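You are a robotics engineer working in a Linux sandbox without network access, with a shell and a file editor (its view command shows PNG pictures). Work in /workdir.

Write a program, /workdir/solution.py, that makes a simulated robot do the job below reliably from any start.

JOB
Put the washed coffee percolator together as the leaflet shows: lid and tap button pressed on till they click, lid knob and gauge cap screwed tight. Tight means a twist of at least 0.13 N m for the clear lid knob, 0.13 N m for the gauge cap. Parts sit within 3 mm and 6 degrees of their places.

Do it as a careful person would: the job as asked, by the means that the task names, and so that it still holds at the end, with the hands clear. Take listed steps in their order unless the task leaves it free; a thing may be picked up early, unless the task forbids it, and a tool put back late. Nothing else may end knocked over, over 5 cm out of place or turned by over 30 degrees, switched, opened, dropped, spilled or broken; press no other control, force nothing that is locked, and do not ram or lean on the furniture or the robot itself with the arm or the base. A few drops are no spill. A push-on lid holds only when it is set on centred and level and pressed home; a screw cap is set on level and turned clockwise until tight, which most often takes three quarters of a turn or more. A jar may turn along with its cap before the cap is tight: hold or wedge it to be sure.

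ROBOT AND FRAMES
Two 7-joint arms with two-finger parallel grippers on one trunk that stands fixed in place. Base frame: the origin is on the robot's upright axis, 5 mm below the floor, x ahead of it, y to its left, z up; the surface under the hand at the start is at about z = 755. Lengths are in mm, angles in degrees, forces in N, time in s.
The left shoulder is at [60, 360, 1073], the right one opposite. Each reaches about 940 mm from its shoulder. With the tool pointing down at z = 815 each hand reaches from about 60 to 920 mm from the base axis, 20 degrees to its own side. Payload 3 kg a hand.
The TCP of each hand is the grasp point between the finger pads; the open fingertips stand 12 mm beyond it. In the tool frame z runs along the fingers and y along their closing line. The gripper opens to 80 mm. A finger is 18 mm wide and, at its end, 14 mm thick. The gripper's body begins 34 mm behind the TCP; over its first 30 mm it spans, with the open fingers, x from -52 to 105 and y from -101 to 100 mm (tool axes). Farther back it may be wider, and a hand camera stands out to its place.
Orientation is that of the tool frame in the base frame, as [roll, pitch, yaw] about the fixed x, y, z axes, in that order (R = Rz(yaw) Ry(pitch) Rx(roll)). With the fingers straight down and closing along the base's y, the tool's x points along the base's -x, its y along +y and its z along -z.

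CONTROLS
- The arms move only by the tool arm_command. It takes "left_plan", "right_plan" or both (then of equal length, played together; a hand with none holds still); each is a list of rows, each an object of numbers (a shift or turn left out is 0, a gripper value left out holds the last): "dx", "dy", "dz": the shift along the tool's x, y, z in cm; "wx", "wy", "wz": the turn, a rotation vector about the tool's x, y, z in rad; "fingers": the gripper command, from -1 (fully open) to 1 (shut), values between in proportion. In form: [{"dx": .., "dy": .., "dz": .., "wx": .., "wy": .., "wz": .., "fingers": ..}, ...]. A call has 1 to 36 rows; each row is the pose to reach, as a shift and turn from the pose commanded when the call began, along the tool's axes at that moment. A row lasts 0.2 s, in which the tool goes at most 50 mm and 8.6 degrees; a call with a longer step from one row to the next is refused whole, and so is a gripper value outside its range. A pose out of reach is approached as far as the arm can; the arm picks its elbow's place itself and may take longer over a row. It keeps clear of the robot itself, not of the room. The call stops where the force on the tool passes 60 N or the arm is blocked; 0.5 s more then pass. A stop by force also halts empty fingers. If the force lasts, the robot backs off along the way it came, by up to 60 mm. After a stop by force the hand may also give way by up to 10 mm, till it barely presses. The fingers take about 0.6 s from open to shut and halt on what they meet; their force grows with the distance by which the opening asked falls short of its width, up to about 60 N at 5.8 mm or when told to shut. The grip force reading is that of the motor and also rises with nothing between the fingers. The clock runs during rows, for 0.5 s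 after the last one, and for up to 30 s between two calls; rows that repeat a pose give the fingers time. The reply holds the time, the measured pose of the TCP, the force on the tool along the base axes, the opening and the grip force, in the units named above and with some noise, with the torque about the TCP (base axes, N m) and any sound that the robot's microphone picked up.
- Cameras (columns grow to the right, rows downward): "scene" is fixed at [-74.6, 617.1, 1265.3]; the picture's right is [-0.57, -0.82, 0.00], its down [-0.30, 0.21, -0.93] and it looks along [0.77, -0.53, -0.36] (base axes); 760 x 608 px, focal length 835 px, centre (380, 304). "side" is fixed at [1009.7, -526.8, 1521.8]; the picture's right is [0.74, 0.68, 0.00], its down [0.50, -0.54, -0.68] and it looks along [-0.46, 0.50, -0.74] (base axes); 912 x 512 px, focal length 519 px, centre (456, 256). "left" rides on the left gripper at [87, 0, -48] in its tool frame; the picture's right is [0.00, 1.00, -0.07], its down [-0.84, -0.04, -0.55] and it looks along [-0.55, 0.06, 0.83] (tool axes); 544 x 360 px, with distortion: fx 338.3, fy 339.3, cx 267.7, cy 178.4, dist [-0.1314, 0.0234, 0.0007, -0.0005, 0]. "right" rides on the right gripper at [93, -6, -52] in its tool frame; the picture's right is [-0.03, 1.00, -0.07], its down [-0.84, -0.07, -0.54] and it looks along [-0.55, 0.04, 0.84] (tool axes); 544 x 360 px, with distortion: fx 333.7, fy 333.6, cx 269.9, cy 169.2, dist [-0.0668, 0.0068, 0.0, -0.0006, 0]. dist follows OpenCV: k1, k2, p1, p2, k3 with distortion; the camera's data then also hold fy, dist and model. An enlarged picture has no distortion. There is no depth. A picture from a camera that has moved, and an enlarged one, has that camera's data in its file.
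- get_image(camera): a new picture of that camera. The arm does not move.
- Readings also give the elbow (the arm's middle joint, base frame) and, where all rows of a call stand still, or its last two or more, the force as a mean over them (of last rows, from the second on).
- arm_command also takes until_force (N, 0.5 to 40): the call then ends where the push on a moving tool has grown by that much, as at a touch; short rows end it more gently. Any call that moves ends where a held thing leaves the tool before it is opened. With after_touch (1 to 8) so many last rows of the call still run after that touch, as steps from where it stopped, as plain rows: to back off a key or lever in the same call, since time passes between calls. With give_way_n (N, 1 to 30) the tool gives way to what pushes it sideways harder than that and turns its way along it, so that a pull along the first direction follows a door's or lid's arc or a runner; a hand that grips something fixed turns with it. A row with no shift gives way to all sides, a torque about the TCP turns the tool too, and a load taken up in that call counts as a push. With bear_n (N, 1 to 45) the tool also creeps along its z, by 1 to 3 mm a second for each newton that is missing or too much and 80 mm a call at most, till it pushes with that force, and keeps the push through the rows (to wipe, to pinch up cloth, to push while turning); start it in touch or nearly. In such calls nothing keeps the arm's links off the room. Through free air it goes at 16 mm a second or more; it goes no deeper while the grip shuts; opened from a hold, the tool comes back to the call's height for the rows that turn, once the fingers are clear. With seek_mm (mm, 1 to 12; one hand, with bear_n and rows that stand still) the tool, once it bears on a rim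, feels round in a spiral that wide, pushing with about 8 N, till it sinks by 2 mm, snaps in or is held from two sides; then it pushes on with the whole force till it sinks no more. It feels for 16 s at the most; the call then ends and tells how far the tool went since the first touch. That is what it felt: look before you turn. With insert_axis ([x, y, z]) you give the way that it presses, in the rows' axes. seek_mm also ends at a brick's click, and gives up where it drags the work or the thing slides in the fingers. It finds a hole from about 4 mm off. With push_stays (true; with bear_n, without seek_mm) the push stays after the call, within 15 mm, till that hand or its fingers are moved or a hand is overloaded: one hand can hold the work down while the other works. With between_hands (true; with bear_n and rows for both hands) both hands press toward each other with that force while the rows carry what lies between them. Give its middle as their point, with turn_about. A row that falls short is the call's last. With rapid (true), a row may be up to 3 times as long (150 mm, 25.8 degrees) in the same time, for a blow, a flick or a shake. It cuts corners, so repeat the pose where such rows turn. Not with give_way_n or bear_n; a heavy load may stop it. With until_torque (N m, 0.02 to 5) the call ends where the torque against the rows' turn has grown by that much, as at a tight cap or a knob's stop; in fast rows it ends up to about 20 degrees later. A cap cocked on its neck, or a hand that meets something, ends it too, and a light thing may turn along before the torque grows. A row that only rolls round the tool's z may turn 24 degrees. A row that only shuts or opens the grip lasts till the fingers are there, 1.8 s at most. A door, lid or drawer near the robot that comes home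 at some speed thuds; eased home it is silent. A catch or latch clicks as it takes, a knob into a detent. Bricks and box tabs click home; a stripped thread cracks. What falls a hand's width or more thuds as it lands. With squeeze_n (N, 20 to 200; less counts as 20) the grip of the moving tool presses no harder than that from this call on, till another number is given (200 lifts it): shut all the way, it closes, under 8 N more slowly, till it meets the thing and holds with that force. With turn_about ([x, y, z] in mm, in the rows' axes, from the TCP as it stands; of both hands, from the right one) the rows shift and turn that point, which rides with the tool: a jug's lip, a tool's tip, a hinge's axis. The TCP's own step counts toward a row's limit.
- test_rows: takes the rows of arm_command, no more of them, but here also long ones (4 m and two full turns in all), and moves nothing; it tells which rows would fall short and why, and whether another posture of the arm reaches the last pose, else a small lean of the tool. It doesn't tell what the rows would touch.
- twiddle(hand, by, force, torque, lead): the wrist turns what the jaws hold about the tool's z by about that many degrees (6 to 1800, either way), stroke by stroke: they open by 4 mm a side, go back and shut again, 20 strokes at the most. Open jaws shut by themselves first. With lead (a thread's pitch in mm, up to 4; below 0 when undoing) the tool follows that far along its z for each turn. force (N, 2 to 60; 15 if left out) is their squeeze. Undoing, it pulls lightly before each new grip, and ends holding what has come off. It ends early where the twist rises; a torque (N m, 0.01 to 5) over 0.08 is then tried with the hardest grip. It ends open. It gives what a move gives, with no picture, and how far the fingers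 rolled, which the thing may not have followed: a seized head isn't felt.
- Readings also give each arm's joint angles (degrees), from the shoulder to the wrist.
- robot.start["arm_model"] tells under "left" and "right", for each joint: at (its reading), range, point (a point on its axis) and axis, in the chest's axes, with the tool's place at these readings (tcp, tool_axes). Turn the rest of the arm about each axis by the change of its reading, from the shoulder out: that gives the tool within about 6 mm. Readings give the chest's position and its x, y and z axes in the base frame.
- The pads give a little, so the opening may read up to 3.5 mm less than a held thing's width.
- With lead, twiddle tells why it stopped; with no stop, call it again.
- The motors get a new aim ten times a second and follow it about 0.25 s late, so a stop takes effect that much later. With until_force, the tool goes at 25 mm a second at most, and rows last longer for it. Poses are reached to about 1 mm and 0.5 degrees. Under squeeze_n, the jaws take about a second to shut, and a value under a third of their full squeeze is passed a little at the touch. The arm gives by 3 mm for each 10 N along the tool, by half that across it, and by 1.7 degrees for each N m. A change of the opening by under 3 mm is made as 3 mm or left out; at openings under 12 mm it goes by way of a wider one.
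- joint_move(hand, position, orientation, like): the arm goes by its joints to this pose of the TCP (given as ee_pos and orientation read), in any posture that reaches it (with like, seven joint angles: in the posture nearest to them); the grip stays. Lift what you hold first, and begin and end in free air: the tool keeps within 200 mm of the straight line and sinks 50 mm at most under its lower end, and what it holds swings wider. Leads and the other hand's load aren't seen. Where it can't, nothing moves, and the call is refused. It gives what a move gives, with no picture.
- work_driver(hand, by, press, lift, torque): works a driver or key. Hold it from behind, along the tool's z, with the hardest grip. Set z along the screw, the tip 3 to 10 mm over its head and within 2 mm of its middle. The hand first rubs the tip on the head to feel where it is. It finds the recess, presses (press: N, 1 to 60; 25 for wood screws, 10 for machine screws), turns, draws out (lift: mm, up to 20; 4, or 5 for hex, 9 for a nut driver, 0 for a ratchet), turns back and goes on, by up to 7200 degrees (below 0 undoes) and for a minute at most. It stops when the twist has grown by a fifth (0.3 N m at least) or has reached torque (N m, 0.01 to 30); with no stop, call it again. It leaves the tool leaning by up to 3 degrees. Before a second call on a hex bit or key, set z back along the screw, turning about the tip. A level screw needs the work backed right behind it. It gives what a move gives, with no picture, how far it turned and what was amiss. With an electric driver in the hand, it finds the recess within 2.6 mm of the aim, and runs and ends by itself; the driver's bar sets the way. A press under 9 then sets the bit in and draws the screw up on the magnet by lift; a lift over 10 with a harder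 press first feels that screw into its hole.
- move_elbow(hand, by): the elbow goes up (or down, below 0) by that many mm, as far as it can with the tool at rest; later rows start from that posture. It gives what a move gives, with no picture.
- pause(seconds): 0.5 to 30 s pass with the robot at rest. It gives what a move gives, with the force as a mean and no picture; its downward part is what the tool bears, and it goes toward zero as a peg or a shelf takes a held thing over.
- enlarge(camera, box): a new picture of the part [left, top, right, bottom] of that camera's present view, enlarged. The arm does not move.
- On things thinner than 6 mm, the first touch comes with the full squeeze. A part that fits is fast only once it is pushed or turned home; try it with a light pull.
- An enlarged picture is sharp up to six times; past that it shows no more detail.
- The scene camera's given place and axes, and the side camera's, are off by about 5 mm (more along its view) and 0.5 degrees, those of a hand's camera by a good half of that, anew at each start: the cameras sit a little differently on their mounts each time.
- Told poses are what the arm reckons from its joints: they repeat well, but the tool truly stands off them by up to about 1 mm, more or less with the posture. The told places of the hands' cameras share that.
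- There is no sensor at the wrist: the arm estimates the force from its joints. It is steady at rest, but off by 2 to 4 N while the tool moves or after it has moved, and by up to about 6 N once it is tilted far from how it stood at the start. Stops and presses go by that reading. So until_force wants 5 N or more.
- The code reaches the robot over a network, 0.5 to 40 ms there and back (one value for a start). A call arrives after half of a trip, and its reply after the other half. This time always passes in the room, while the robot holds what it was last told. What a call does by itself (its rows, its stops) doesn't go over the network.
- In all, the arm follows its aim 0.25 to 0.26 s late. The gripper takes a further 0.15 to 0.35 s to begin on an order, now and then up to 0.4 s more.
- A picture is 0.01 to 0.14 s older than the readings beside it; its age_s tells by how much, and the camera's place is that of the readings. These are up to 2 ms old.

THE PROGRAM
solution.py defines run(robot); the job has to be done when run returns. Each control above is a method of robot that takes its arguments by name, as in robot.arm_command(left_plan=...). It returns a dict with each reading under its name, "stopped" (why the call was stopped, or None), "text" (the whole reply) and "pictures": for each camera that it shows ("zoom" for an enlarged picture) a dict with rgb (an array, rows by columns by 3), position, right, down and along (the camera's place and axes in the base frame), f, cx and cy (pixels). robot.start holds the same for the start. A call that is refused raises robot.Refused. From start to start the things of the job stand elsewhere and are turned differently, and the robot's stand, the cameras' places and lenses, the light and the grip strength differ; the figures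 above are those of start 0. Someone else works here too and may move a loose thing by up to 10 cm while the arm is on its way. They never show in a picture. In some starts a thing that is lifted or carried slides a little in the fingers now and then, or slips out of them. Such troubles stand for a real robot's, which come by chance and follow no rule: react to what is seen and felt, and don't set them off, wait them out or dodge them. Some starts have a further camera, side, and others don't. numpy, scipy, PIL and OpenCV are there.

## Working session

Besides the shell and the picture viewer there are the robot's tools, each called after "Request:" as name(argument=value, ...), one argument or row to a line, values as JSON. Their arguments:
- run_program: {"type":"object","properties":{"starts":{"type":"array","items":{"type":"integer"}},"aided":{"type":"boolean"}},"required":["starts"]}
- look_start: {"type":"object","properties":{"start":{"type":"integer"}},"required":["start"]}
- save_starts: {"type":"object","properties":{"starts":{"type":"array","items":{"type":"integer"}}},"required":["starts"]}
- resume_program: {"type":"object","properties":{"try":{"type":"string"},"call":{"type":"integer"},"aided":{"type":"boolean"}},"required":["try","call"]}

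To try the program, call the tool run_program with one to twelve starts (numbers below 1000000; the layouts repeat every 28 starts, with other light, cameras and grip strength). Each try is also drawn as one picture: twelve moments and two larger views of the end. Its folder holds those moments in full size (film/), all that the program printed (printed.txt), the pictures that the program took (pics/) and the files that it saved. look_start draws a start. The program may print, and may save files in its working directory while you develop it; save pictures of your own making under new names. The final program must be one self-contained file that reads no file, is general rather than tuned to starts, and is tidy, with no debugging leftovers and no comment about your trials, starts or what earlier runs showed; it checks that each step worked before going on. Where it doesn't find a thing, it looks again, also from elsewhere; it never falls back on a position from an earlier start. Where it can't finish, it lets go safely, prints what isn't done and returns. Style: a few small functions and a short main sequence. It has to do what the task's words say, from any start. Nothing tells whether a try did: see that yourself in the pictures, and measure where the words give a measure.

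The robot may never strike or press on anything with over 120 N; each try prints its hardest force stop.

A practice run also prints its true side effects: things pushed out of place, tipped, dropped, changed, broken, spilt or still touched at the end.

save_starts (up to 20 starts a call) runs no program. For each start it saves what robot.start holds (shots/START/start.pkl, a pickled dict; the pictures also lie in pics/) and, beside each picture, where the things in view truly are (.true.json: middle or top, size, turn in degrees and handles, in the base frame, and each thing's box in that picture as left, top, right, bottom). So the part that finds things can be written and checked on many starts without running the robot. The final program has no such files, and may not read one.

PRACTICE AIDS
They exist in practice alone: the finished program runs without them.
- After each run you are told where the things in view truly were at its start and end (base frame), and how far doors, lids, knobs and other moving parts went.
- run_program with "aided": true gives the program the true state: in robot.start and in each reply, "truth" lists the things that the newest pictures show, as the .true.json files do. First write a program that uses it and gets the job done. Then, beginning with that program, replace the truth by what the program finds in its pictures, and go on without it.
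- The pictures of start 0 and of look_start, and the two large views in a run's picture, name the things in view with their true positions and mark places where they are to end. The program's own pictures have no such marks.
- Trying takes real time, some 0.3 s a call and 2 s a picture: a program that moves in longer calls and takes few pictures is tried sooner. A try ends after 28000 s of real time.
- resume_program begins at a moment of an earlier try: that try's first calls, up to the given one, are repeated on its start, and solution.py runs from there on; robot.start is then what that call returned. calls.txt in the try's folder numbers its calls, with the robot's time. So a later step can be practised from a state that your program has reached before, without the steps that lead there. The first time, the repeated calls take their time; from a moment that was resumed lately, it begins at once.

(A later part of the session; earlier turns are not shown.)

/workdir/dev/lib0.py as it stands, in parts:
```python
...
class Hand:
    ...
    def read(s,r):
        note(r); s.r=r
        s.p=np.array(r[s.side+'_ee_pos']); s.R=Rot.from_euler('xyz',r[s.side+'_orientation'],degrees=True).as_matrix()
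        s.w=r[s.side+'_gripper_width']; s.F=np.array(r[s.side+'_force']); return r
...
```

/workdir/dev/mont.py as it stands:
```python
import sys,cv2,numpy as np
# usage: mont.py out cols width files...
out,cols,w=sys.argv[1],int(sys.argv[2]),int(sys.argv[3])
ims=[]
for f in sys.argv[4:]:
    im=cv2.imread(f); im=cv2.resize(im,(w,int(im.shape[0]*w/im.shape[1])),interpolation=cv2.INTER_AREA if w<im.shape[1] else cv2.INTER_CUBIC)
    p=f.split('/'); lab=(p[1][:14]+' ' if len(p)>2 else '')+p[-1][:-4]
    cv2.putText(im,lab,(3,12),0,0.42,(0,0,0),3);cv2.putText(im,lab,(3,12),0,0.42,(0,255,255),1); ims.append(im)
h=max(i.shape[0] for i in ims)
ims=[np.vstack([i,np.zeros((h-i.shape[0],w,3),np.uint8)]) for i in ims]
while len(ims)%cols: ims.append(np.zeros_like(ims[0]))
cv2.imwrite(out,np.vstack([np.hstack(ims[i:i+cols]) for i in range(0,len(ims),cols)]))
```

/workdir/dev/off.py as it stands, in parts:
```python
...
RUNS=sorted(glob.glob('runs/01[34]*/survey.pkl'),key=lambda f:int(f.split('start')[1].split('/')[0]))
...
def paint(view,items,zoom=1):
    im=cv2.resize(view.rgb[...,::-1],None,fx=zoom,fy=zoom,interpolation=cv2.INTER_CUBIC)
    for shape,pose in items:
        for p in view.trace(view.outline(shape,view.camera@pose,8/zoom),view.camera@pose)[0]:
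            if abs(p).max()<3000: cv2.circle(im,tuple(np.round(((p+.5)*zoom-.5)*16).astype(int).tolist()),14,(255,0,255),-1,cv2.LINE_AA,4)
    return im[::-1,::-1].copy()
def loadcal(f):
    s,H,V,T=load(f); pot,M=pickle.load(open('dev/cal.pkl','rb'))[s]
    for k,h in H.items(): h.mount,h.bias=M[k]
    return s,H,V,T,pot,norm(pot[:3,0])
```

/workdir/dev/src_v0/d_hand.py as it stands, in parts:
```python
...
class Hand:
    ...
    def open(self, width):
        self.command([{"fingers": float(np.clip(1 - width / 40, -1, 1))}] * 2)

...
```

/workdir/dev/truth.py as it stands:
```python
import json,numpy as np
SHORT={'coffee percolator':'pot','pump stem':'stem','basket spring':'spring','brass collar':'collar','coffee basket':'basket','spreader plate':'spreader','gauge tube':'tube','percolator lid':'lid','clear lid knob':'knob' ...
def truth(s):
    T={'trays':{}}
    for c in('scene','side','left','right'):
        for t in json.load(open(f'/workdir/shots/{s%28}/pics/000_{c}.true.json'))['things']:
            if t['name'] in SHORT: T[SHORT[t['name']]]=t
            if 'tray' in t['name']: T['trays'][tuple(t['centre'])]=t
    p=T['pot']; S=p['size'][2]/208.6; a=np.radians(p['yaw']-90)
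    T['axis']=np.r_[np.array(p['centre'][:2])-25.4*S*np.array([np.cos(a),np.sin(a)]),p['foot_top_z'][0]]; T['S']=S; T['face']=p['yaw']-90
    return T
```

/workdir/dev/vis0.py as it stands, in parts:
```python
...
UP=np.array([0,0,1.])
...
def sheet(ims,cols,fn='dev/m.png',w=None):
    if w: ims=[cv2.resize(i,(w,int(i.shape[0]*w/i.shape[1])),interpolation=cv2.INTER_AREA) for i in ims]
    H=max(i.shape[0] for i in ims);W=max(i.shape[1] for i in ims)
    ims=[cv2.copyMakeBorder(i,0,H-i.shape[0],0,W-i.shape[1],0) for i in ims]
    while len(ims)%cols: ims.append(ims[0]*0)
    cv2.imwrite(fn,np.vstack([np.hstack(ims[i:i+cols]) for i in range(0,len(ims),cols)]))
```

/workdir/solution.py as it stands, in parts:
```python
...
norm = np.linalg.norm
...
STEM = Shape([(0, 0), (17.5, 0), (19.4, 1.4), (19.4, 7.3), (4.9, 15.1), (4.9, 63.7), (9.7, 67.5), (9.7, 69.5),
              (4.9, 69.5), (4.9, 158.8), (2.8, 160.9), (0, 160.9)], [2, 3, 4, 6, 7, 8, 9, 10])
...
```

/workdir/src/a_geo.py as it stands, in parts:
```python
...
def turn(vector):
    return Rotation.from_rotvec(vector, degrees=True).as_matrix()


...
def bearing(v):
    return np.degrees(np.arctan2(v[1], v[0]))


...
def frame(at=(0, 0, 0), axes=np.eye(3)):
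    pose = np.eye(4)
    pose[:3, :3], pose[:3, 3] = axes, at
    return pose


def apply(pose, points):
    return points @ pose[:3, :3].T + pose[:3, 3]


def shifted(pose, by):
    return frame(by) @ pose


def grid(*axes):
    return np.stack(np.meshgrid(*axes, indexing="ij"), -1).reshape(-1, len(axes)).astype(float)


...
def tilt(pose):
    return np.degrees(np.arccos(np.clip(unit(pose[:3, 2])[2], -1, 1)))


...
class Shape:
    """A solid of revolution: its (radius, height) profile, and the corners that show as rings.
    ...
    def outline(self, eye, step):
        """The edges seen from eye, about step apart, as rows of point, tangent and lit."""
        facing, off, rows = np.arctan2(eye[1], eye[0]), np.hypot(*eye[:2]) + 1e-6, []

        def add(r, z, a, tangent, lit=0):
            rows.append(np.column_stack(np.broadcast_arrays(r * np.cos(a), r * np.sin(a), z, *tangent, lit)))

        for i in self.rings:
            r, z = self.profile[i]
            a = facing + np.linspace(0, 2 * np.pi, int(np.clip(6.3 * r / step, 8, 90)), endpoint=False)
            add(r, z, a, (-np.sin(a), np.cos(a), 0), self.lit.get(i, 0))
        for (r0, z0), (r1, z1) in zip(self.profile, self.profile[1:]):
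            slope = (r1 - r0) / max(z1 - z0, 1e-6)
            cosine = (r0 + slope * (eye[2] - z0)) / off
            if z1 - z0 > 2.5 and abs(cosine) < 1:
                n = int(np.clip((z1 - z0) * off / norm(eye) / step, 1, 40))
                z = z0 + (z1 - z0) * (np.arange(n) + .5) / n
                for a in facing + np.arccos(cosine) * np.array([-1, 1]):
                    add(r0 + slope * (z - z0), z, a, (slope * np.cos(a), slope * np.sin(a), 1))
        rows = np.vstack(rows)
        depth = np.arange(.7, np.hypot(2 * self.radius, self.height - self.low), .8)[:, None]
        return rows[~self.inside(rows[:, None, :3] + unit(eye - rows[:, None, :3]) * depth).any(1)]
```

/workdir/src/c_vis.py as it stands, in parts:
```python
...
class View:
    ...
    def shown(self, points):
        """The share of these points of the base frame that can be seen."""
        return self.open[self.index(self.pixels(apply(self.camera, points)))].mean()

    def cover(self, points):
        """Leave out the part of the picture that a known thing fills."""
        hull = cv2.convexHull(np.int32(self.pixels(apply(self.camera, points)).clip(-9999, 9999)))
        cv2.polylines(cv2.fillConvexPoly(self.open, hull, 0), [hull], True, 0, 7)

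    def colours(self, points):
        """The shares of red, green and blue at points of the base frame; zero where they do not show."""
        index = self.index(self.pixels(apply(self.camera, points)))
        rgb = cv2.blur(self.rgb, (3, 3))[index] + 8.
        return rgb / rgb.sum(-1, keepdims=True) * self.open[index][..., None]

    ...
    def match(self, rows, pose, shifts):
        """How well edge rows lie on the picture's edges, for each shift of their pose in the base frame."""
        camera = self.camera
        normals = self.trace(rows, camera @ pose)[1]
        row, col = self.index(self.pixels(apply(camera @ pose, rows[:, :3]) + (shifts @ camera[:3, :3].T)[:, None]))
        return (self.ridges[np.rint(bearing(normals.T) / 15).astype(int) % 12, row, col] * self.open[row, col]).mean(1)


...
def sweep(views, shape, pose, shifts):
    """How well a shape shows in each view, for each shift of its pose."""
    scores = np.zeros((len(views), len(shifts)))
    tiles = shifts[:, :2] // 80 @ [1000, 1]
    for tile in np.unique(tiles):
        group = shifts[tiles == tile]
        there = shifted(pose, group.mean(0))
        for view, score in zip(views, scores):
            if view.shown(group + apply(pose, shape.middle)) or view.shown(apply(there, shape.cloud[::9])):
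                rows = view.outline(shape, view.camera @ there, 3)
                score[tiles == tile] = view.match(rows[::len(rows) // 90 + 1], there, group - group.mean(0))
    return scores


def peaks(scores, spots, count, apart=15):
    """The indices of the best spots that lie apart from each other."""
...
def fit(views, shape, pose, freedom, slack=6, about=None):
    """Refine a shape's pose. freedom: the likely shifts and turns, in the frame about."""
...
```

View /workdir/dev/m.png

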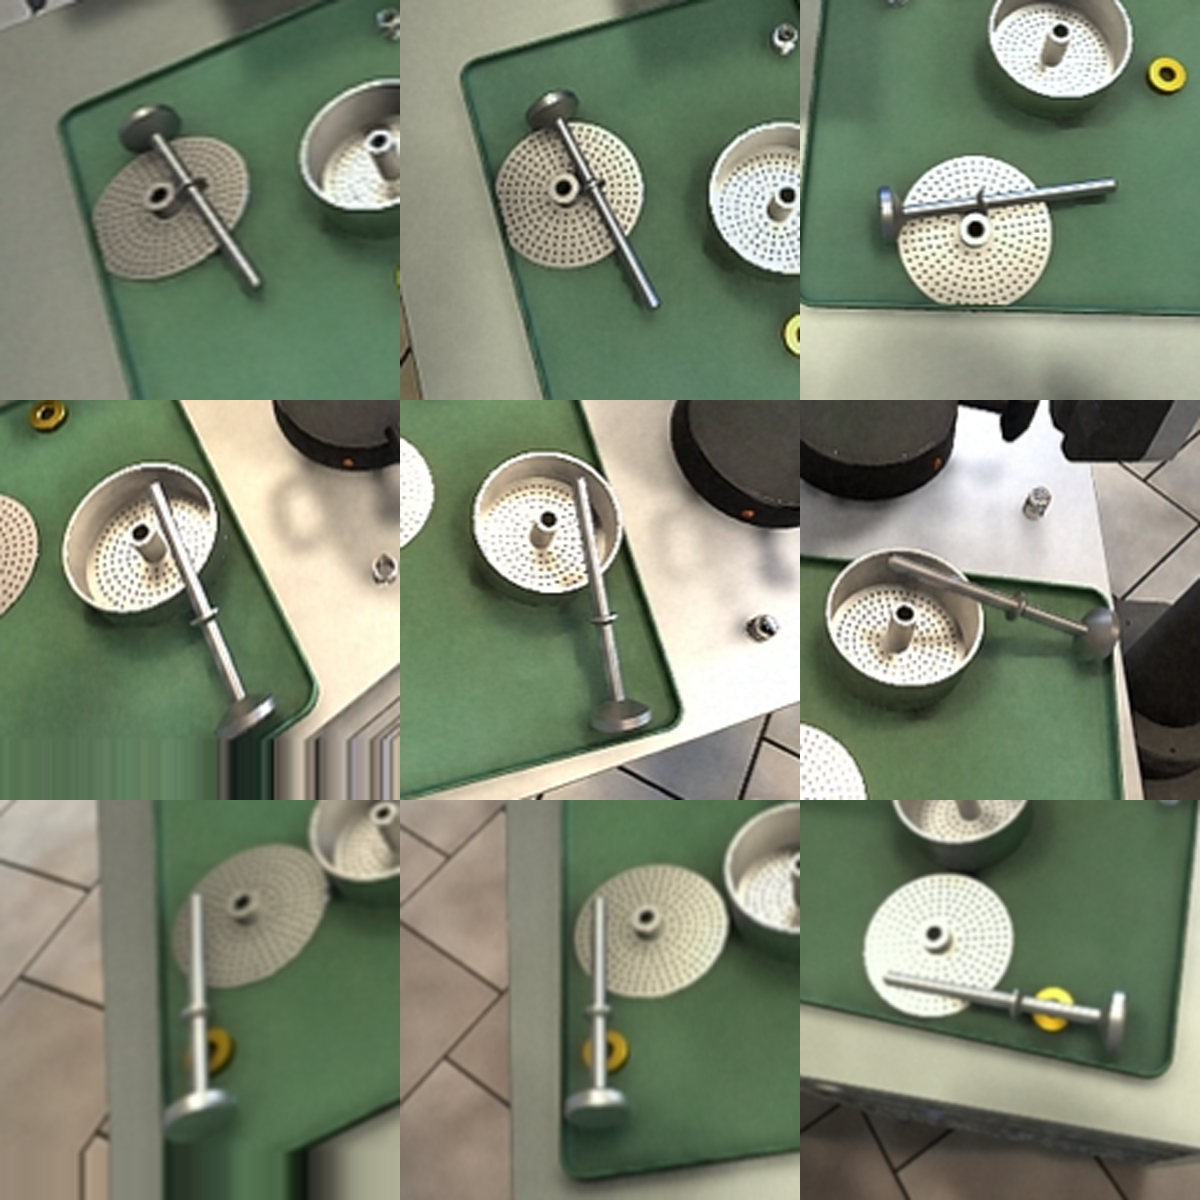

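```bash
cd /workdir && sed -i 's|shifts\[:, :2\] // 80 @|shifts[:, :2] // 100 @|' src/c_vis.py && cat > dev/t8.py <<'E'
exec(open('dev/off.py').read())
FOOT=Shape([*STEM.profile[:5],(4.9,45),(0,45)],[2,3]); HALF=Shape([*STEM.profile[:9],(4.9,90),(0,90)],[2,3,6,7])
def rating(stations,shape,pose,spots):
    return np.sort([sweep(v,shape,pose,spots).max(0) for v in stations],0)[-2:].mean(0)
ims=[]
for f in RUNS:
    if int(f.split('start')[1].split('/')[0]) not in map(int,sys.argv[1:]): continue
    s,H,V,T,pot,S=loadcal(f); t0=time.time(); W=[v for v in V if v.tag=='quad']; ST=[W[i:i+4] for i in range(0,16,4)]; WI=[[v] for v in V if v.tag=='wide']
    for v in V:
        for c in POT: v.cover(apply(pot,c))
    sp=pot[:3,3]+grid(np.arange(-260,300,3),np.arange(-480,481,3),[5]); C=[]; sh=FOOT
    for t,a in product((88,),range(0,360,12)):
        A=S*turn(a*UP)@turn(t*Y); P=frame(-A@sh.middle*[1,1,0]-UP*(sh.cloud@A[2]).min(),A)
        sc=rating(WI,sh,P,sp); C+=[(sc[i],shifted(P,sp[i])) for i in peaks(sc,sp,2)]
    C.sort(key=lambda c:-c[0]); print(s,T['stem'],time.time()-t0); R=[]
    for sc,p in C[:14]:
        vs=[v for v in W if v.shown(apply(p,STEM.cloud))>.1]; o=[]
        for sh in(FOOT,HALF,STEM):
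            p,fo=fit(vs,sh,p,[3,3,3,10,10,10],5,about=frame(p[:3,3])); o.append(rating(ST,sh,p,np.zeros((1,3)))[0])
        print('  %.2f'%sc,np.array(o),'%.0f %.1f %.1f'%(norm(apply(p,sh.middle)-T['stem']['centre']),tilt(p),bearing(p[:3,2]))); R.append((norm(apply(p,sh.middle)-T['stem']['centre']),p))
    p=min(R,key=lambda r:r[0])[1]
    ims+=[paint(v,[(STEM,p)]) for v in sorted(W,key=lambda v:-v.shown(apply(p,STEM.cloud)))[:3]]
sheet(ims,3,'/tmp/m%s.png'%sys.argv[1])
E
(python3 dev/t8.py 6 16 > /tmp/a0 2>&1 & python3 dev/t8.py 15 > /tmp/a1 2>&1; wait); cat /tmp/a0 /tmp/a1; python3 -c "
import cv2,numpy as np; cv2.imwrite('dev/m.png',np.vstack([cv2.imread('/tmp/m6.png'),cv2.imread('/tmp/m15.png')]))"
```

```text
6 {'name': 'pump stem', 'centre': [712.0, 403.0, 776.0], 'size': [37.0, 37.0, 155.0], 'yaw': 108.0, 'tilt': 92, 'foot_top_z': [748.0, 803.0]} 12.668080806732178
  0.28 [0.18 0.14 0.09] 194 110.2 -32.1
  0.27 [0.28 0.21 0.14] 605 64.0 -143.9
  0.26 [0.16 0.11 0.1 ] 187 105.6 -25.0
  0.26 [0.17 0.12 0.09] 79 90.5 97.0
  0.26 [0.27 0.18 0.1 ] 612 78.9 -136.8
  0.26 [0.18 0.11 0.05] 75 102.4 91.8
  0.26 [0.31 0.26 0.21] 557 106.4 30.7
  0.26 [0.19 0.11 0.09] 95 91.7 109.5
  0.25 [0.19 0.1  0.1 ] 535 100.9 -177.9
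  0.25 [0.31 0.28 0.2 ] 574 50.8 -176.3
  0.25 [0.27 0.2  0.15] 605 63.6 -143.7
  0.25 [0.29 0.22 0.14] 605 63.6 -143.7
  0.24 [0.28 0.18 0.11] 612 78.9 -136.9
  0.24 [0.15 0.11 0.1 ] 200 93.9 -69.7
16 {'name': 'pump stem', 'centre': [648.0, 455.0, 763.0], 'size': [39.0, 39.0, 162.0], 'yaw': 63.0, 'tilt': 94, 'foot_top_z': [734.0, 792.0]} 12.997042179107666
  0.27 [0.22 0.21 0.16] 602 107.3 59.8
  0.26 [0.19 0.12 0.15] 643 107.5 26.2
  0.24 [0.24 0.18 0.17] 699 108.5 -15.1
  0.24 [0.16 0.09 0.1 ] 275 111.8 -64.8
  0.24 [0.19 0.12 0.13] 220 106.7 1.7
  0.23 [0.2  0.21 0.17] 597 106.6 65.3
  0.23 [0.17 0.22 0.16] 646 106.4 23.4
  0.23 [0.17 0.09 0.09] 657 77.1 170.1
  0.23 [0.27 0.19 0.13] 640 62.9 154.7
  0.23 [0.21 0.14 0.1 ] 685 90.3 -5.5
  0.22 [0.13 0.09 0.06] 590 86.7 172.8
  0.22 [0.17 0.1  0.08] 217 92.8 13.8
  0.22 [0.13 0.11 0.06] 181 95.9 -158.4
  0.22 [0.29 0.23 0.17] 710 106.7 -25.8
15 {'name': 'pump stem', 'centre': [468.0, 312.0, 800.0], 'size': [39.0, 39.0, 162.0], 'yaw': -91.0, 'tilt': 72, 'foot_top_z': [756.0, 844.0]} 12.131929636001587
  0.32 [0.41 0.28 0.19] 470 63.2 -130.2
  0.31 [0.42 0.28 0.19] 470 63.2 -130.2
  0.31 [0.4  0.33 0.25] 439 54.0 -160.7
  0.30 [0.31 0.23 0.16] 457 72.0 -144.3
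  0.29 [0.38 0.3  0.18] 463 65.3 -137.0
  0.28 [0.3  0.26 0.19] 451 104.0 27.7
  0.28 [0.31 0.27 0.19] 450 104.1 27.8
  0.28 [0.31 0.27 0.22] 482 110.4 3.4
  0.27 [0.19 0.12 0.09] 191 99.6 21.2
  0.27 [0.17 0.11 0.07] 186 82.1 36.3
  0.26 [0.22 0.15 0.09] 487 74.5 -112.1
  0.26 [0.36 0.29 0.23] 430 55.4 -169.7
  0.24 [0.13 0.09 0.04] 174 99.9 -26.9
  0.24 [0.39 0.29 0.19] 481 107.3 3.8
```

View /workdir/dev/m.png

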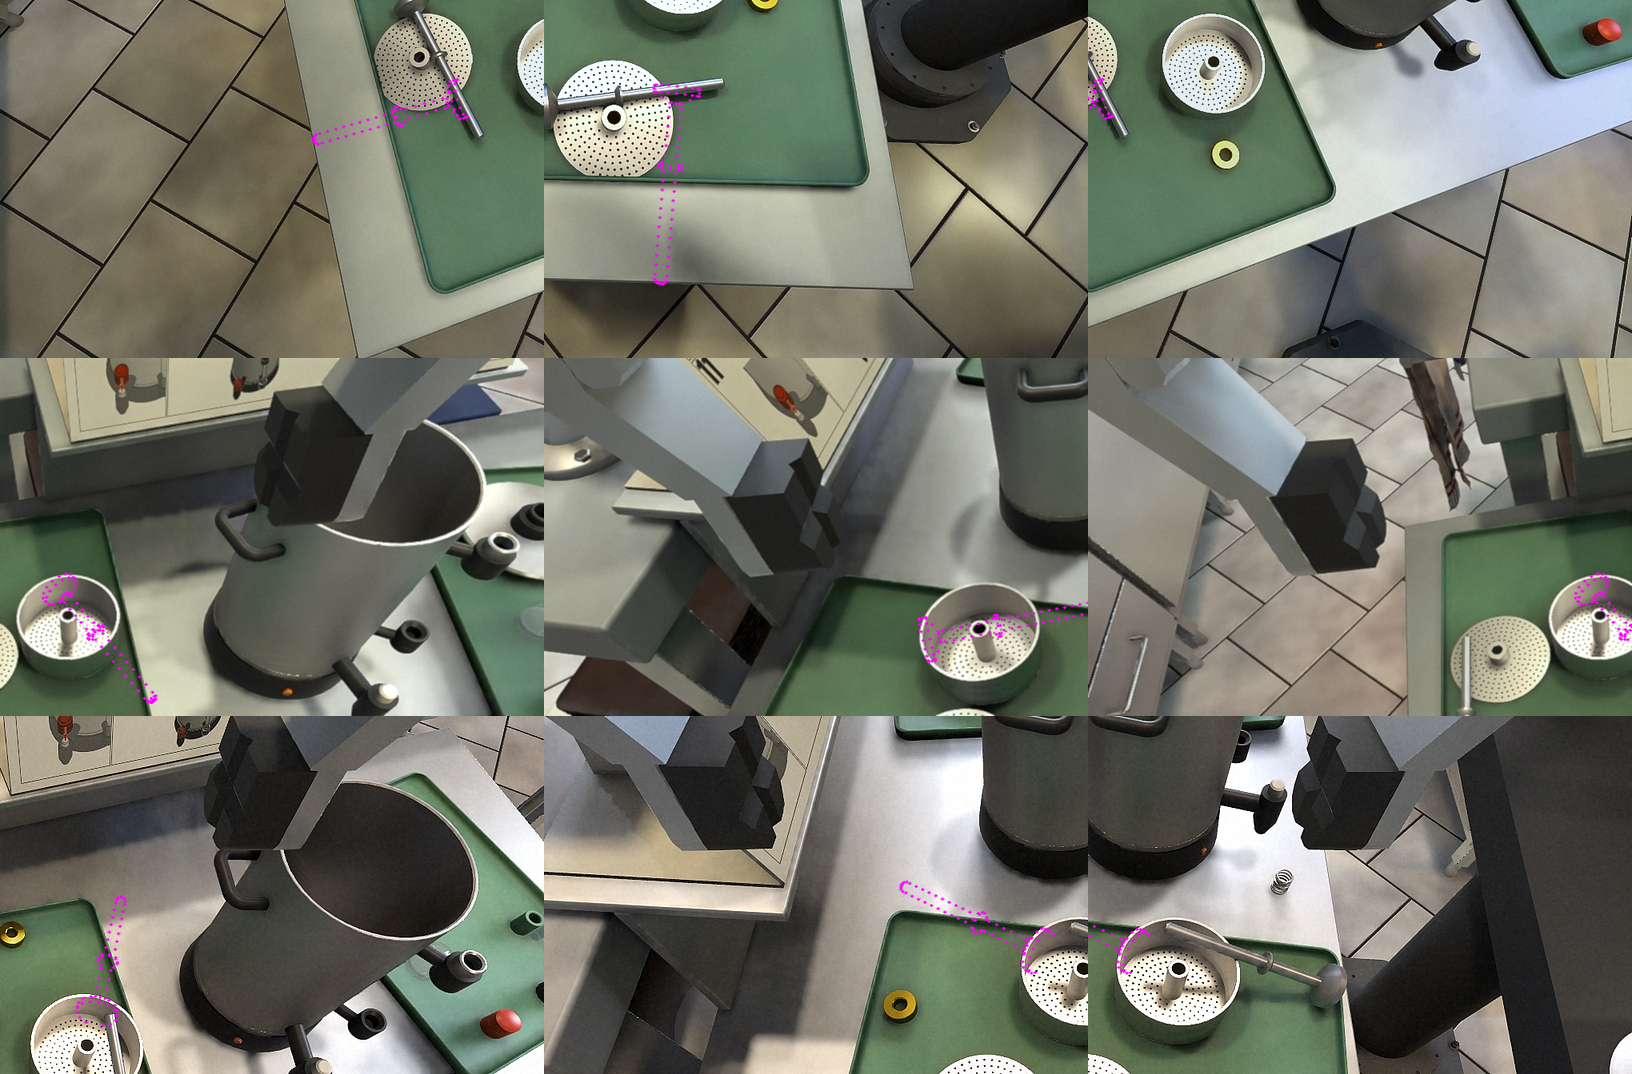

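```bash
cd /workdir && sed -i 's|depth = np.arange(.7, np.hypot(2 \* self.radius, self.height - self.low), .8)\[:, None\]|depth = np.arange(.7, 3 * self.radius, 1)[:, None]|' src/a_geo.py && grep -n "depth =" src/a_geo.py && cat > dev/t8.py <<'E'
exec(open('dev/off.py').read())
sh=Shape(STEM.profile,[2,7,10])
def rating(stations,shape,pose,spots):
    return np.sort([sweep(v,shape,pose,spots).max(0) for v in stations],0)[-2:].mean(0)
def solid(p):
    P=apply(p,np.outer(np.linspace(.05,.95,12),UP*sh.height))
    g=np.max([v[0].colours(P)@[-.5,1,-.5] for v in WI],0); return (g<.05).mean()
ims=[]
for f in RUNS:
    if int(f.split('start')[1].split('/')[0]) not in map(int,sys.argv[1:]): continue
    s,H,V,T,pot,S=loadcal(f); t0=time.time(); W=[v for v in V if v.tag=='quad']; ST=[W[i:i+4] for i in range(0,16,4)]; WI=[[v] for v in V if v.tag=='wide']
    for v in V:
        for c in POT: v.cover(apply(pot,c))
    sp=pot[:3,3]+grid(np.arange(-260,300,4),np.arange(-480,481,4),[5]); C=[]
    for t in (96,90,82,73):
      A=S*turn(t*Y); P0=frame(-A@sh.middle*[1,1,0]-UP*(sh.cloud@A[2]).min(),A)
      s2=sp[np.max([v[0].colours(sp+apply(P0,sh.middle))@[-.5,1,-.5] for v in WI],0)<.06]
      for a in range(0,360,5):
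        P=frame(axes=turn(a*UP))@P0
        sc=rating(WI,sh,P,s2); C+=[(sc[i],shifted(P,s2[i])) for i in peaks(sc,s2,3)]
    C.sort(key=lambda c:-c[0]); C=[(sc*solid(p)**2,p) for sc,p in C[:300]]
    C.sort(key=lambda c:-c[0]); print(s,T['stem'],time.time()-t0); R=[]
    for sc,p in C[:14]:
        vs=[v for v in W if v.shown(apply(p,STEM.cloud))>.1]; o=[]
        for k in range(2):
            p,fo=fit(vs,sh,p,[3,3,5,6,6,6],5); o.append(rating(ST,sh,p,np.zeros((1,3)))[0])
        print('  %.2f'%sc,np.array(o),'%.2f %.0f %.1f %.1f'%(solid(p),norm(apply(p,sh.middle)-T['stem']['centre']),tilt(p),bearing(p[:3,2])),fo); R.append((o[1]*solid(p)**2,p))
    p=max(R,key=lambda r:r[0])[1]
    ims+=[paint(v,[(sh,p)]) for v in sorted(W,key=lambda v:-v.shown(apply(p,STEM.cloud)))[:3]]
sheet(ims,3,'/tmp/m%s.png'%sys.argv[1])
E
(python3 dev/t8.py 6 16 > /tmp/a0 2>&1 & python3 dev/t8.py 15 > /tmp/a1 2>&1; wait); cat /tmp/a0 /tmp/a1; python3 -c "
import cv2,numpy as np; cv2.imwrite('dev/m.png',np.vstack([cv2.imread('/tmp/m6.png'),cv2.imread('/tmp/m15.png')]))"
```

```text
127:        depth = np.arange(.7, 3 * self.radius, 1)[:, None]
6 {'name': 'pump stem', 'centre': [712.0, 403.0, 776.0], 'size': [37.0, 37.0, 155.0], 'yaw': 108.0, 'tilt': 92, 'foot_top_z': [748.0, 803.0]} 99.2174642086029
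  0.26 [0.16 0.16] 1.00 214 76.8 -85.6 [0.18 0.2  0.35 0.35]
  0.25 [0.1  0.09] 1.00 646 101.6 -75.5 [0.07 0.15 0.17 0.34 0.29]
  0.24 [0.15 0.15] 1.00 212 70.1 -87.9 [0.15 0.19 0.44 0.37]
  0.24 [0.19 0.19] 1.00 4 90.2 -162.8 [0.57 0.48 0.49 0.61 0.58]
  0.24 [0.13 0.12] 1.00 196 95.8 -79.3 [0.34 0.23 0.18 0.28]
  0.24 [0.13 0.13] 1.00 197 95.2 -79.6 [0.32 0.26 0.19 0.26]
  0.23 [0.19 0.19] 1.00 4 90.2 -162.8 [0.57 0.47 0.49 0.61 0.58]
  0.23 [0.07 0.07] 1.00 701 89.8 -83.9 [0.07 0.25 0.32 0.22]
  0.23 [0.11 0.11] 1.00 647 100.6 -76.3 [0.09 0.14 0.18 0.34 0.28]
  0.22 [0.1 0.1] 1.00 646 101.7 -75.4 [0.08 0.15 0.17 0.34 0.3 ]
  0.22 [0.09 0.09] 1.00 710 92.7 100.5 [0.19 0.16 0.17 0.16]
  0.22 [0.12 0.15] 1.00 216 95.5 -79.3 [0.34 0.3  0.18 0.27]
  0.21 [0.13 0.13] 1.00 197 95.0 -79.7 [0.32 0.26 0.19 0.26]
  0.21 [0.13 0.1 ] 1.00 216 91.7 95.8 [0.32 0.38 0.21]
16 {'name': 'pump stem', 'centre': [648.0, 455.0, 763.0], 'size': [39.0, 39.0, 162.0], 'yaw': 63.0, 'tilt': 94, 'foot_top_z': [734.0, 792.0]} 97.02400612831116
  0.21 [0.1 0.1] 1.00 733 97.2 -95.3 [0.15 0.12 0.21 0.26]
  0.21 [0.13 0.13] 1.00 476 73.1 -108.2 [0.18 0.48 0.36 0.22]
  0.20 [0.15 0.15] 1.00 603 79.0 97.7 [0.   0.3  0.58 0.63 0.21 0.1 ]
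  0.20 [0.08 0.08] 1.00 781 103.4 -87.3 [0.14 0.14 0.29]
  0.20 [0.23 0.22] 1.00 524 85.1 -98.2 [0.09 0.4  0.58 0.51 0.2 ]
  0.20 [0.13 0.16] 1.00 496 75.5 -107.6 [0.13 0.53 0.38 0.14]
  0.20 [0.11 0.11] 1.00 484 79.3 -98.5 [0.13 0.35 0.35 0.06]
  0.19 [0.11 0.09] 1.00 543 97.3 69.3 [0.14 0.27 0.3  0.38 0.15]
  0.19 [0.16 0.16] 1.00 5 92.1 -5.9 [0.46 0.51 0.46 0.65]
  0.19 [0.12 0.16] 1.00 507 77.6 -105.2 [0.19 0.47 0.36 0.38 0.14]
  0.19 [0.21 0.12] 1.00 517 81.1 -108.3 [0.14 0.38 0.44 0.31 0.17]
  0.19 [0.12 0.13] 1.00 520 90.6 -91.5 [0.2  0.39 0.54 0.37 0.15]
  0.19 [0.17 0.16] 1.00 5 92.1 -5.9 [0.46 0.49 0.47 0.64]
  0.19 [0.08 0.08] 1.00 764 102.8 -87.7 [0.2  0.11 0.32]
15 {'name': 'pump stem', 'centre': [468.0, 312.0, 800.0], 'size': [39.0, 39.0, 162.0], 'yaw': -91.0, 'tilt': 72, 'foot_top_z': [756.0, 844.0]} 97.10008883476257
  0.23 [0.11 0.09] 1.00 98 98.2 -92.9 [0.24 0.15 0.27 0.25 0.23 0.26]
  0.21 [0.17 0.17] 0.92 163 90.1 -88.8 [0.64 0.46 0.43 0.4  0.23]
  0.21 [0.11 0.11] 1.00 97 86.7 89.7 [0.29 0.37 0.34 0.25 0.18 0.23]
  0.20 [0.15 0.15] 1.00 143 89.8 -88.7 [0.5  0.47 0.4  0.41 0.19]
  0.20 [0.16 0.16] 0.92 115 102.7 -91.6 [0.48 0.34 0.4  0.34 0.28]
  0.20 [0.15 0.15] 0.75 514 91.2 104.8 [0.49 0.62 0.51]
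  0.20 [0.18 0.17] 1.00 110 81.1 -84.4 [0.41 0.39 0.34 0.28 0.27]
  0.20 [0.23 0.23] 1.00 2 69.6 -0.6 [0.6  0.59 0.49 0.42 0.49]
  0.20 [0.21 0.19] 1.00 110 95.2 95.5 [0.32 0.21 0.08 0.23]
  0.20 [0.17 0.17] 1.00 100 101.0 95.8 [0.38 0.49 0.38 0.29 0.14 0.22]
  0.20 [0.22 0.22] 1.00 2 69.3 -0.6 [0.6  0.59 0.48 0.37 0.46 0.46]
  0.19 [0.19 0.18] 1.00 634 89.5 5.3 [0.33 0.37 0.32 0.25]
  0.19 [0.11 0.11] 1.00 639 93.3 92.3 [0.15 0.17 0.38 0.37]
  0.19 [0.13 0.14] 0.83 487 90.0 -75.2 [0.08 0.14 0.54 0.39 0.45 0.02]
```

```bash
cd /workdir && cat > dev/t8.py <<'E'
exec(open('dev/off.py').read())
sh=Shape(STEM.profile,[2,7,10])
def rating(stations,shape,pose,spots):
    return np.sort([sweep(v,shape,pose,spots).max(0) for v in stations],0)[-2:].mean(0)
def alone(stations,pose,spots):
    a=pose[:3,2]*sh.height*.9
    r=rating(stations,sh,pose,np.vstack([spots,spots+a,spots-a])).reshape(3,-1); return r[0]-r[1:].max(0).clip(0)
def solid(p):
    P=apply(p,np.outer(np.linspace(.05,.95,12),UP*sh.height))
    g=np.max([v[0].colours(P)@[-.5,1,-.5] for v in WI],0); return (g<.05).mean()
ims=[]
for f in RUNS:
    if int(f.split('start')[1].split('/')[0]) not in map(int,sys.argv[1:]): continue
    s,H,V,T,pot,S=loadcal(f); W=[v for v in V if v.tag in('wide','first','cal','watch')]; c=pot[:3,3]
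    rows=grid([0],range(-170,171,10),[0],[0],[1],[0],[0]); shf=grid(np.arange(70,330,1.),[0],[151]); A=np.arange(-12,12.1,.5)
    sc=np.array([np.mean([v.match(rows,frame(c,turn(a*UP)),shf) for v in W],0) for a in A]); i,j=np.unravel_index(sc.argmax(),sc.shape)
    ledge=frame(c+shf[j],turn(A[i]*UP)); LE=apply(ledge,np.array([(x,y,z) for y in(-230,230) for x,z in[(-3,-15),(-3,3),(150,-15),(100,180)]]))
    t0=time.time(); W=[v for v in V if v.tag=='quad']; ST=[W[i:i+4] for i in range(0,16,4)]; WI=[[v] for v in V if v.tag=='wide']
    for v in V:
        for c in POT: v.cover(apply(pot,c))
        v.cover(LE)
    sp=pot[:3,3]+grid(np.arange(-260,300,4),np.arange(-480,481,4),[5]); C=[]
    for t in (96,90,82,73):
      A=S*turn(t*Y); P0=frame(-A@sh.middle*[1,1,0]-UP*(sh.cloud@A[2]).min(),A)
      s2=sp[np.max([v[0].colours(sp+apply(P0,sh.middle))@[-.5,1,-.5] for v in WI],0)<.06]
      for a in range(0,360,5):
        P=frame(axes=turn(a*UP))@P0
        s3=s2[np.argsort(rating(WI,sh,P,s2))[-60:]]
        sc=alone(WI,P,s3); C+=[(sc[i],shifted(P,s3[i])) for i in peaks(sc,s3,2)]
    C.sort(key=lambda c:-c[0]); C=[(sc*solid(p)**2,p) for sc,p in C[:300]]
    C.sort(key=lambda c:-c[0]); print(s,T['stem'],time.time()-t0); R=[]
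    for sc,p in C[:12]:
        vs=[v for v in W if v.shown(apply(p,STEM.cloud))>.1]; o=[]
        p,fo=fit(vs,sh,p,[3,3,5,6,6,6],5); o=[rating(ST,sh,p,np.zeros((1,3)))[0],alone(ST,p,np.zeros((1,3)))[0]]
        print('  %.2f'%sc,np.array(o),'%.2f %.0f %.1f %.1f'%(solid(p),norm(apply(p,sh.middle)-T['stem']['centre']),tilt(p),bearing(p[:3,2])),'%.2f'%fo.mean())
E
(python3 dev/t8.py 6 16 > /tmp/a0 2>&1 & python3 dev/t8.py 15 > /tmp/a1 2>&1; wait); cat /tmp/a0 /tmp/a1
```

```text
6 {'name': 'pump stem', 'centre': [712.0, 403.0, 776.0], 'size': [37.0, 37.0, 155.0], 'yaw': 108.0, 'tilt': 92, 'foot_top_z': [748.0, 803.0]} 122.10620760917664
  0.23 [0.19 0.19] 1.00 4 90.3 -162.7 0.55
  0.22 [0.19 0.18] 1.00 3 90.2 -162.7 0.55
  0.22 [0.09 0.08] 1.00 709 94.1 99.4 0.15
  0.21 [0.13 0.03] 1.00 198 95.3 -79.5 0.24
  0.20 [0.1  0.09] 1.00 712 96.0 92.0 0.26
  0.20 [0.11 0.11] 1.00 201 91.5 -71.1 0.15
  0.19 [0.1  0.07] 1.00 647 101.5 -75.7 0.21
  0.19 [0.13 0.03] 1.00 199 93.5 -80.3 0.25
  0.19 [0.17 0.17] 1.00 2 90.9 -162.5 0.54
  0.19 [0.11 0.11] 1.00 201 90.1 -71.7 0.14
  0.18 [0.07 0.04] 1.00 682 95.1 -80.5 0.22
  0.18 [0.1  0.08] 1.00 647 101.1 -75.9 0.20
16 {'name': 'pump stem', 'centre': [648.0, 455.0, 763.0], 'size': [39.0, 39.0, 162.0], 'yaw': 63.0, 'tilt': 94, 'foot_top_z': [734.0, 792.0]} 129.64361095428467
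  0.20 [0.17 0.16] 1.00 4 91.3 -5.8 0.51
  0.20 [0.16 0.15] 1.00 5 92.1 -5.9 0.51
  0.19 [0.11 0.09] 1.00 782 91.9 84.6 0.31
  0.17 [0.16 0.15] 1.00 5 92.1 -5.9 0.51
  0.17 [ 0.08 -0.  ] 0.92 340 100.0 -88.7 0.21
  0.16 [0.06 0.03] 1.00 773 102.3 -82.8 0.18
  0.15 [0.06 0.04] 1.00 769 100.4 -84.4 0.19
  0.15 [0.06 0.05] 1.00 785 81.2 94.4 0.22
  0.15 [0.11 0.1 ] 1.00 779 109.1 75.4 0.21
  0.15 [0.1  0.09] 1.00 282 99.1 -76.9 0.22
  0.15 [0.1  0.09] 1.00 10 87.9 174.0 0.46
  0.15 [ 0.08 -0.01] 1.00 344 81.8 90.2 0.16
15 {'name': 'pump stem', 'centre': [468.0, 312.0, 800.0], 'size': [39.0, 39.0, 162.0], 'yaw': -91.0, 'tilt': 72, 'foot_top_z': [756.0, 844.0]} 124.18965721130371
  0.19 [0.23 0.22] 1.00 1 72.4 -1.7 0.53
  0.18 [0.11 0.1 ] 1.00 639 93.6 92.1 0.26
  0.16 [0.12 0.07] 1.00 635 92.6 99.6 0.19
  0.16 [0.11 0.09] 1.00 637 91.5 94.1 0.25
  0.16 [0.09 0.08] 1.00 545 97.7 26.2 0.15
  0.16 [0.11 0.06] 1.00 497 98.2 -73.2 0.36
  0.16 [0.1  0.08] 0.83 478 100.1 -73.0 0.27
  0.16 [0.09 0.06] 1.00 546 92.8 25.6 0.13
  0.16 [0.15 0.09] 0.92 515 92.0 104.7 0.53
  0.15 [0.12 0.06] 0.58 455 90.8 104.6 0.47
  0.15 [0.22 0.21] 1.00 2 69.4 -0.6 0.49
  0.15 [0.13 0.09] 0.75 500 91.4 104.7 0.40
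```

```bash
cd /workdir && grep -h -i -m3 -B1 -A3 "test_rows\|fall short\|reachable" runs/*/printed.txt | cut -c1-400 | head -20; grep -n "inhand" runs/009_start11/printed.txt | cut -c1-200; ls runs/009_start11/pics | grep png | tr '\n' ' '; grep -h -o "stopped[^']*" runs/*/printed.txt | sed 's/[0-9]\+/N/g' | sort | uniq -c | sort -rn | head; grep -n test_rows dev/*.py
```

```text
7:   inhand [ -0.22   0.36 145.26] [ -0.04  -0.11 144.06] [ 0.01  0.   -0.96] [0.72]
15:   inhand [ 2.79  0.78 22.88] [ 1.62  1.2  21.72] [ 0.09 -0.02 -0.96] [0.45]
23:   inhand [-0.16 -0.23 13.25] [ 0.36  0.51 12.51] [-0.    0.   -0.96] [0.69]
31:   inhand [ 0.21  0.3  40.51] [ 0.89  0.36 40.29] [-0.01  0.01 -0.96] [0.64]
39:   inhand [-0.94 -0.51 16.67] [-0.2  -0.12 17.18] [-0.   -0.   -0.96] [0.12]
47:   inhand [ 0.06 -0.28 23.78] [ 0.52 -0.26 23.76] [-0.02  0.01 -0.96] [0.43]
63:   inhand [-0.7   0.02 14.66] [ 1.66  0.13 14.63] [-0.05 -0.01 -0.96] [0.28]
85:   inhand [  0.21  -0.89 121.43] [ -0.72  -0.61 122.28] [ 0.   -0.   -0.96] [0.75]
97:   inhand [-0.11 -0.36 22.14] [-0.56 -0.11 22.4 ] [-0.    0.   -0.96] [0.45]
124:   inhand [ 5.57  0.09 16.26] [ 5.14 -0.43 16.45] [-0.32 -0.   -0.91] [0.47]
000_left.png 000_right.png 000_scene.png 000_side.png 005_zoom.png 007_zoom.png 009_zoom.png 012_zoom.png 014_zoom.png 018_zoom.png 020_zoom.png 023_zoom.png 025_zoom.png 027_zoom.png 032_zoom.png 035_zoom.png 042_zoom.png 053_zoom.png 057_zoom.png 059_zoom.png 070_zoom.png 081_zoom.png 085_zoom.png 087_zoom.png 098_zoom.png 109_zoom.png 112_zoom.png 115_zoom.png 123_zoom.png 133_zoom.png 137_zoom.png 139_zoom.png 149_zoom.png 159_zoom.png 164_zoom.png 166_zoom.png 174_zoom.png 192_zoom.png 195_zoom.png 197_zoom.png 207_zoom.png 214_zoom.png 228_zoom.png 231_zoom.png 233_zoom.png 243_zoom.png 245_zoom.png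 247_zoom.png 251_zoom.png 255_zoom.png 262_zoom.png 264_zoom.png 273_zoom.png 280_zoom.png 296_zoom.png 299_zoom.png 301_zoom.png 310_zoom.png 312_zoom.png 314_zoom.png 318_zoom.png 329_zoom.png       8 stopped in row N (left hand): the force on the tool changed by as much as was asked; the commanded pose now lies on the row
      6 stopped in row N (right hand): the torque grew by the amount asked; th
      3 stopped
      2 stopped in row N (right hand): the force on the tool changed by as much as was asked; the commanded pose now lies on the row
      2 stopped in row N (right hand): the force on the tool changed
      2 stopped in row N (right hand): the force on the tool change
      2 stopped in row N (left hand): the force on the tool changed 
      1 stopped: the twist at the wrist rose to the torque asked for
      1 stopped in row N (right hand): the torque grew by the amount asked; the commanded pose is now the measured one
      1 stopped in row N (left hand): the force on the tool changed
```

```bash
cd /workdir && P=runs/009_start11/pics; python3 dev/mont.py dev/m.png 4 400 $(for n in 042 053 070 081 098 109 123 133 174 192 207 214 251 255 273 318; do echo $P/${n}_zoom.png; done); sed -n 82,135p runs/009_start11/printed.txt | cut -c1-170
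```

```text
#202 gripped t 359.9 [ 657.  -199.8  883.7] yaw 0.0 F [ 0.2 -0.4  0.8] T [0.16, 0.11, -0.11] w 10.4 20.4 ['stops so far: 1, the hardest at 60 N']
#204 lifted t 363.1 [ 656.  -199.5 1107.1] yaw 0.0 F [ 0.8  0.  -0.6] T [0.09, 0.22, -0.15] w 10.4 19.8 ['stops so far: 1, the hardest at 60 N']
site [510.54  51.03 756.79] [509.37  51.21 756.92] [0.36 0.66]
   inhand [  0.21  -0.89 121.43] [ -0.72  -0.61 122.28] [ 0.   -0.   -0.96] [0.75]
#213 above t 373.6 [ 509.1   52.1 1056.6] yaw 44.1 F [ 0.6 -0.4  0.9] T [-0.08, 0.18, -0.11] w 10.4 20.0 ['stops so far: 1, the hardest at 60 N']
#215 down t 379.4 [509.1  51.8 941.3] yaw 43.5 F [ 2.  -1.1  1.6] T [0.15, 0.24, -0.06] w 10.4 19.7 ['stops so far: 1, the hardest at 60 N', 'stopped in row 26 (right han
   base z [ 0.2  -0.21 65.38]
   true tube [509.0, 51.0, 883.0] -174.0 0 [819.0, 946.0];
#217  t 381.8 [508.7  52.3 976.4] yaw 43.5 F [ 0.5 -0.1  0.5] T [0.09, 0.0, -0.16] w 23.4 0.0 ['stops so far: 1, the hardest at 60 N']
   true tube [509.0, 51.0, 878.0] -174.0 0 [815.0, 942.0];
#220 push t 385.9 [508.7  51.8 954.2] yaw 43.5 F [0.4 1.  2.1] T [0.02, 0.2, 0.05] w 0.0 0.2 ['stops so far: 1, the hardest at 60 N', 'stopped in row 10 (right hand): the
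   true tube [509.0, 51.0, 878.0] -174.0 0 [815.0, 942.0];
gauge cap [ 563.92 -212.45  762.26] [0.67 0.64] [564.0, -212.0, 775.0] [762.0, 788.0]
#231 gripped t 399.8 [ 563.7 -212.2  784.4] yaw 0.0 F [ 0.3 -0.2  0.3] T [-0.04, 0.15, -0.16] w 25.0 28.9 ['stops so far: 1, the hardest at 60 N']
#233 lifted t 403.2 [ 563.4 -211.2 1047.6] yaw 0.0 F [0.9 0.2 0.5] T [0.0, 0.27, -0.03] w 25.0 29.0 ['stops so far: 1, the hardest at 60 N']
   inhand [-0.11 -0.36 22.14] [-0.56 -0.11 22.4 ] [-0.    0.   -0.96] [0.45]
#239 above t 410.4 [509.1  51.1 972.1] yaw 68.7 F [ 2.2 -0.1  1.8] T [0.12, 0.36, -0.05] w 25.0 28.2 ['stops so far: 1, the hardest at 60 N']
#240 down t 412.8 [509.   50.8 950.3] yaw 68.7 F [ 0.8 -0.1 -0.1] T [0.13, 0.15, 0.2] w 24.7 28.6 ['stops so far: 1, the hardest at 60 N', 'stopped in row 9 (right hand):
   base z [  0.14  -0.47 177.87]
   true cap [509.0, 51.0, 940.0] -5.0 0 [927.0, 953.0];
#242 twiddle t 418.5 [508.5  51.  950. ] yaw 18.9 F [ 1.7 -0.5  0.1] T [0.06, 0.18, 0.0] w 39.0 0.0 ['stops so far: 1, the hardest at 60 N', 'fingers rolled: 50.0', 'stro
   true cap [509.0, 51.0, 940.0] -55.0 0 [927.0, 953.0];   true percolator [554.0, 114.0, 857.0] -90.0 0 [757.0, 958.0];
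#243 twiddle t 425.1 [509.2  51.6 950.1] yaw -31.1 F [0.9 0.  0. ] T [0.11, 0.15, -0.07] w 39.0 0.1 ['stops so far: 1, the hardest at 60 N', 'fingers rolled: 50.0', 'stro
   true cap [512.0, 58.0, 940.0] -108.0 0 [927.0, 953.0];   true percolator [583.0, 89.0, 857.0] -121.0 0 [757.0, 958.0];
#244 twiddle t 446.8 [509.1  51.5 950.4] yaw -30.8 F [ 1.  -0.5  0.4] T [0.19, 0.15, -0.09] w 39.5 0.1 ['stops so far: 1, the hardest at 60 N', 'fingers rolled: 50.0', 's
   true cap [513.0, 49.0, 940.0] -156.0 0 [927.0, 953.0];   true percolator [589.0, 64.0, 857.0] -134.0 0 [757.0, 958.0];
#245 twiddle t 466.9 [509.1  52.9 950.6] yaw -62.3 F [-1.   1.2  1.3] T [0.17, 0.05, -0.12] w 39.5 0.0 ['stops so far: 1, the hardest at 60 N', 'fingers rolled: 19.0', 's
   true cap [514.0, 53.0, 940.0] 171.0 0 [926.0, 953.0];   true percolator [591.0, 48.0, 857.0] -149.0 0 [757.0, 958.0];
#246 twiddle t 480.7 [509.5  52.8 950.2] yaw -51.4 F [ 0.2 -1.   1.6] T [0.07, 0.32, -0.11] w 40.3 0.1 ['stops so far: 1, the hardest at 60 N', 'fingers rolled: 50.0', 's
   true cap [512.0, 50.0, 939.0] 120.0 0 [926.0, 952.0];   true percolator [590.0, 47.0, 857.0] -147.0 0 [757.0, 958.0];
#247 twiddle t 494.6 [509.4  53.  950.2] yaw -46.5 F [ 0.9 -1.2  0.1] T [0.17, 0.25, -0.23] w 39.5 0.1 ['stops so far: 1, the hardest at 60 N', 'fingers rolled: 50.0', 's
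   true cap [512.0, 51.0, 939.0] 68.0 0 [926.0, 952.0];   true percolator [589.0, 48.0, 857.0] -147.0 0 [757.0, 958.0];
#248 twiddle t 508.4 [509.7  53.2 949.8] yaw -41.6 F [ 1.7 -0.4 -0.4] T [0.15, 0.41, 0.01] w 39.5 0.2 ['stops so far: 1, the hardest at 60 N', 'fingers rolled: 50.0', 'st
   true cap [511.0, 52.0, 939.0] 17.0 0 [926.0, 952.0];   true percolator [589.0, 48.0, 857.0] -148.0 0 [757.0, 958.0];
#249 twiddle t 521.9 [509.9  53.1 949.7] yaw -46.7 F [ 1.3 -0.5  0.3] T [0.09, 0.22, 0.09] w 40.0 0.0 ['stops so far: 1, the hardest at 60 N', 'fingers rolled: 50.0', 'st
   true cap [511.0, 52.0, 938.0] -33.0 0 [925.0, 952.0];   true percolator [589.0, 48.0, 857.0] -148.0 0 [757.0, 958.0];
#250 twiddle t 535.4 [509.4  52.4 949.4] yaw -41.6 F [ 0.2 -0.9  1.2] T [0.21, 0.14, -0.14] w 39.0 0.1 ['stops so far: 1, the hardest at 60 N', 'fingers rolled: 50.0', 's
   true cap [510.0, 52.0, 938.0] -85.0 0 [925.0, 951.0];   true percolator [587.0, 48.0, 857.0] -148.0 0 [757.0, 958.0];
tap button [ 548.66 -178.03  762.22] [0.81 0.66] [549.0, -178.0, 772.0] [762.0, 783.0]
#263 gripped t 550.2 [ 548.3 -178.1  779.4] yaw 0.0 F [1.  1.2 1. ] T [0.05, 0.4, -0.03] w 23.4 37.1 ['stops so far: 1, the hardest at 60 N']
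#265 lifted t 553.4 [ 548.3 -178.5 1047.5] yaw 0.0 F [ 1.1  0.5 -0.1] T [-0.07, 0.2, -0.16] w 23.4 36.8 ['stops so far: 1, the hardest at 60 N']
site [469.44 114.03 756.79] [469.59 114.21 756.47] [0.09 0.08]
   inhand [ 5.57  0.09 16.26] [ 5.14 -0.43 16.45] [-0.32 -0.   -0.91] [0.47]
#272 above t 561.6 [469.5 114.2 860.4] yaw 1.1 F [0.9 1.4 0.1] T [0.11, 0.2, -0.13] w 23.4 37.2 ['stops so far: 1, the hardest at 60 N']
#273 down t 564.5 [469.  113.6 841.2] yaw 1.3 F [ 1.3  1.3 -0.6] T [0.05, 0.29, -0.16] w 23.4 37.3 ['stops so far: 1, the hardest at 60 N']
   base z [-0.27 -0.61 70.16]
   true button [469.0, 114.0, 834.0] -95.0 0 [823.0, 845.0];
#275 press t 565.6 [469.1 113.4 839.9] yaw 1.3 F [ 1.   1.2 -0.9] T [0.07, 0.21, -0.19] w 23.4 37.3 ['stops so far: 1, the hardest at 60 N']
   true button [469.0, 114.0, 833.0] -95.0 0 [822.0, 843.0];   true percolator [587.0, 48.0, 857.0] -148.0 0 [757.0, 958.0];
#276 press t 566.7 [469.1 113.5 838.4] yaw 1.3 F [1.  1.2 0.3] T [0.14, 0.18, -0.1] w 23.4 36.8 ['stops so far: 1, the hardest at 60 N']
   true button [469.0, 113.0, 831.0] -95.0 0 [820.0, 842.0];   true percolator [587.0, 48.0, 857.0] -148.0 0 [757.0, 958.0];
#277 press t 567.8 [469.1 113.6 836.3] yaw 1.3 F [ 0.8 -0.3  0.5] T [0.16, 0.29, 0.03] w 23.4 37.2 ['stops so far: 1, the hardest at 60 N']
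   true button [469.0, 113.0, 829.0] -95.0 0 [818.0, 840.0];   true percolator [587.0, 48.0, 857.0] -148.0 0 [757.0, 958.0];
#278 press t 568.9 [469.1 113.6 835.1] yaw 1.3 F [0.8 0.5 0.3] T [0.2, 0.28, -0.02] w 23.4 37.1 ['stops so far: 1, the hardest at 60 N']
```

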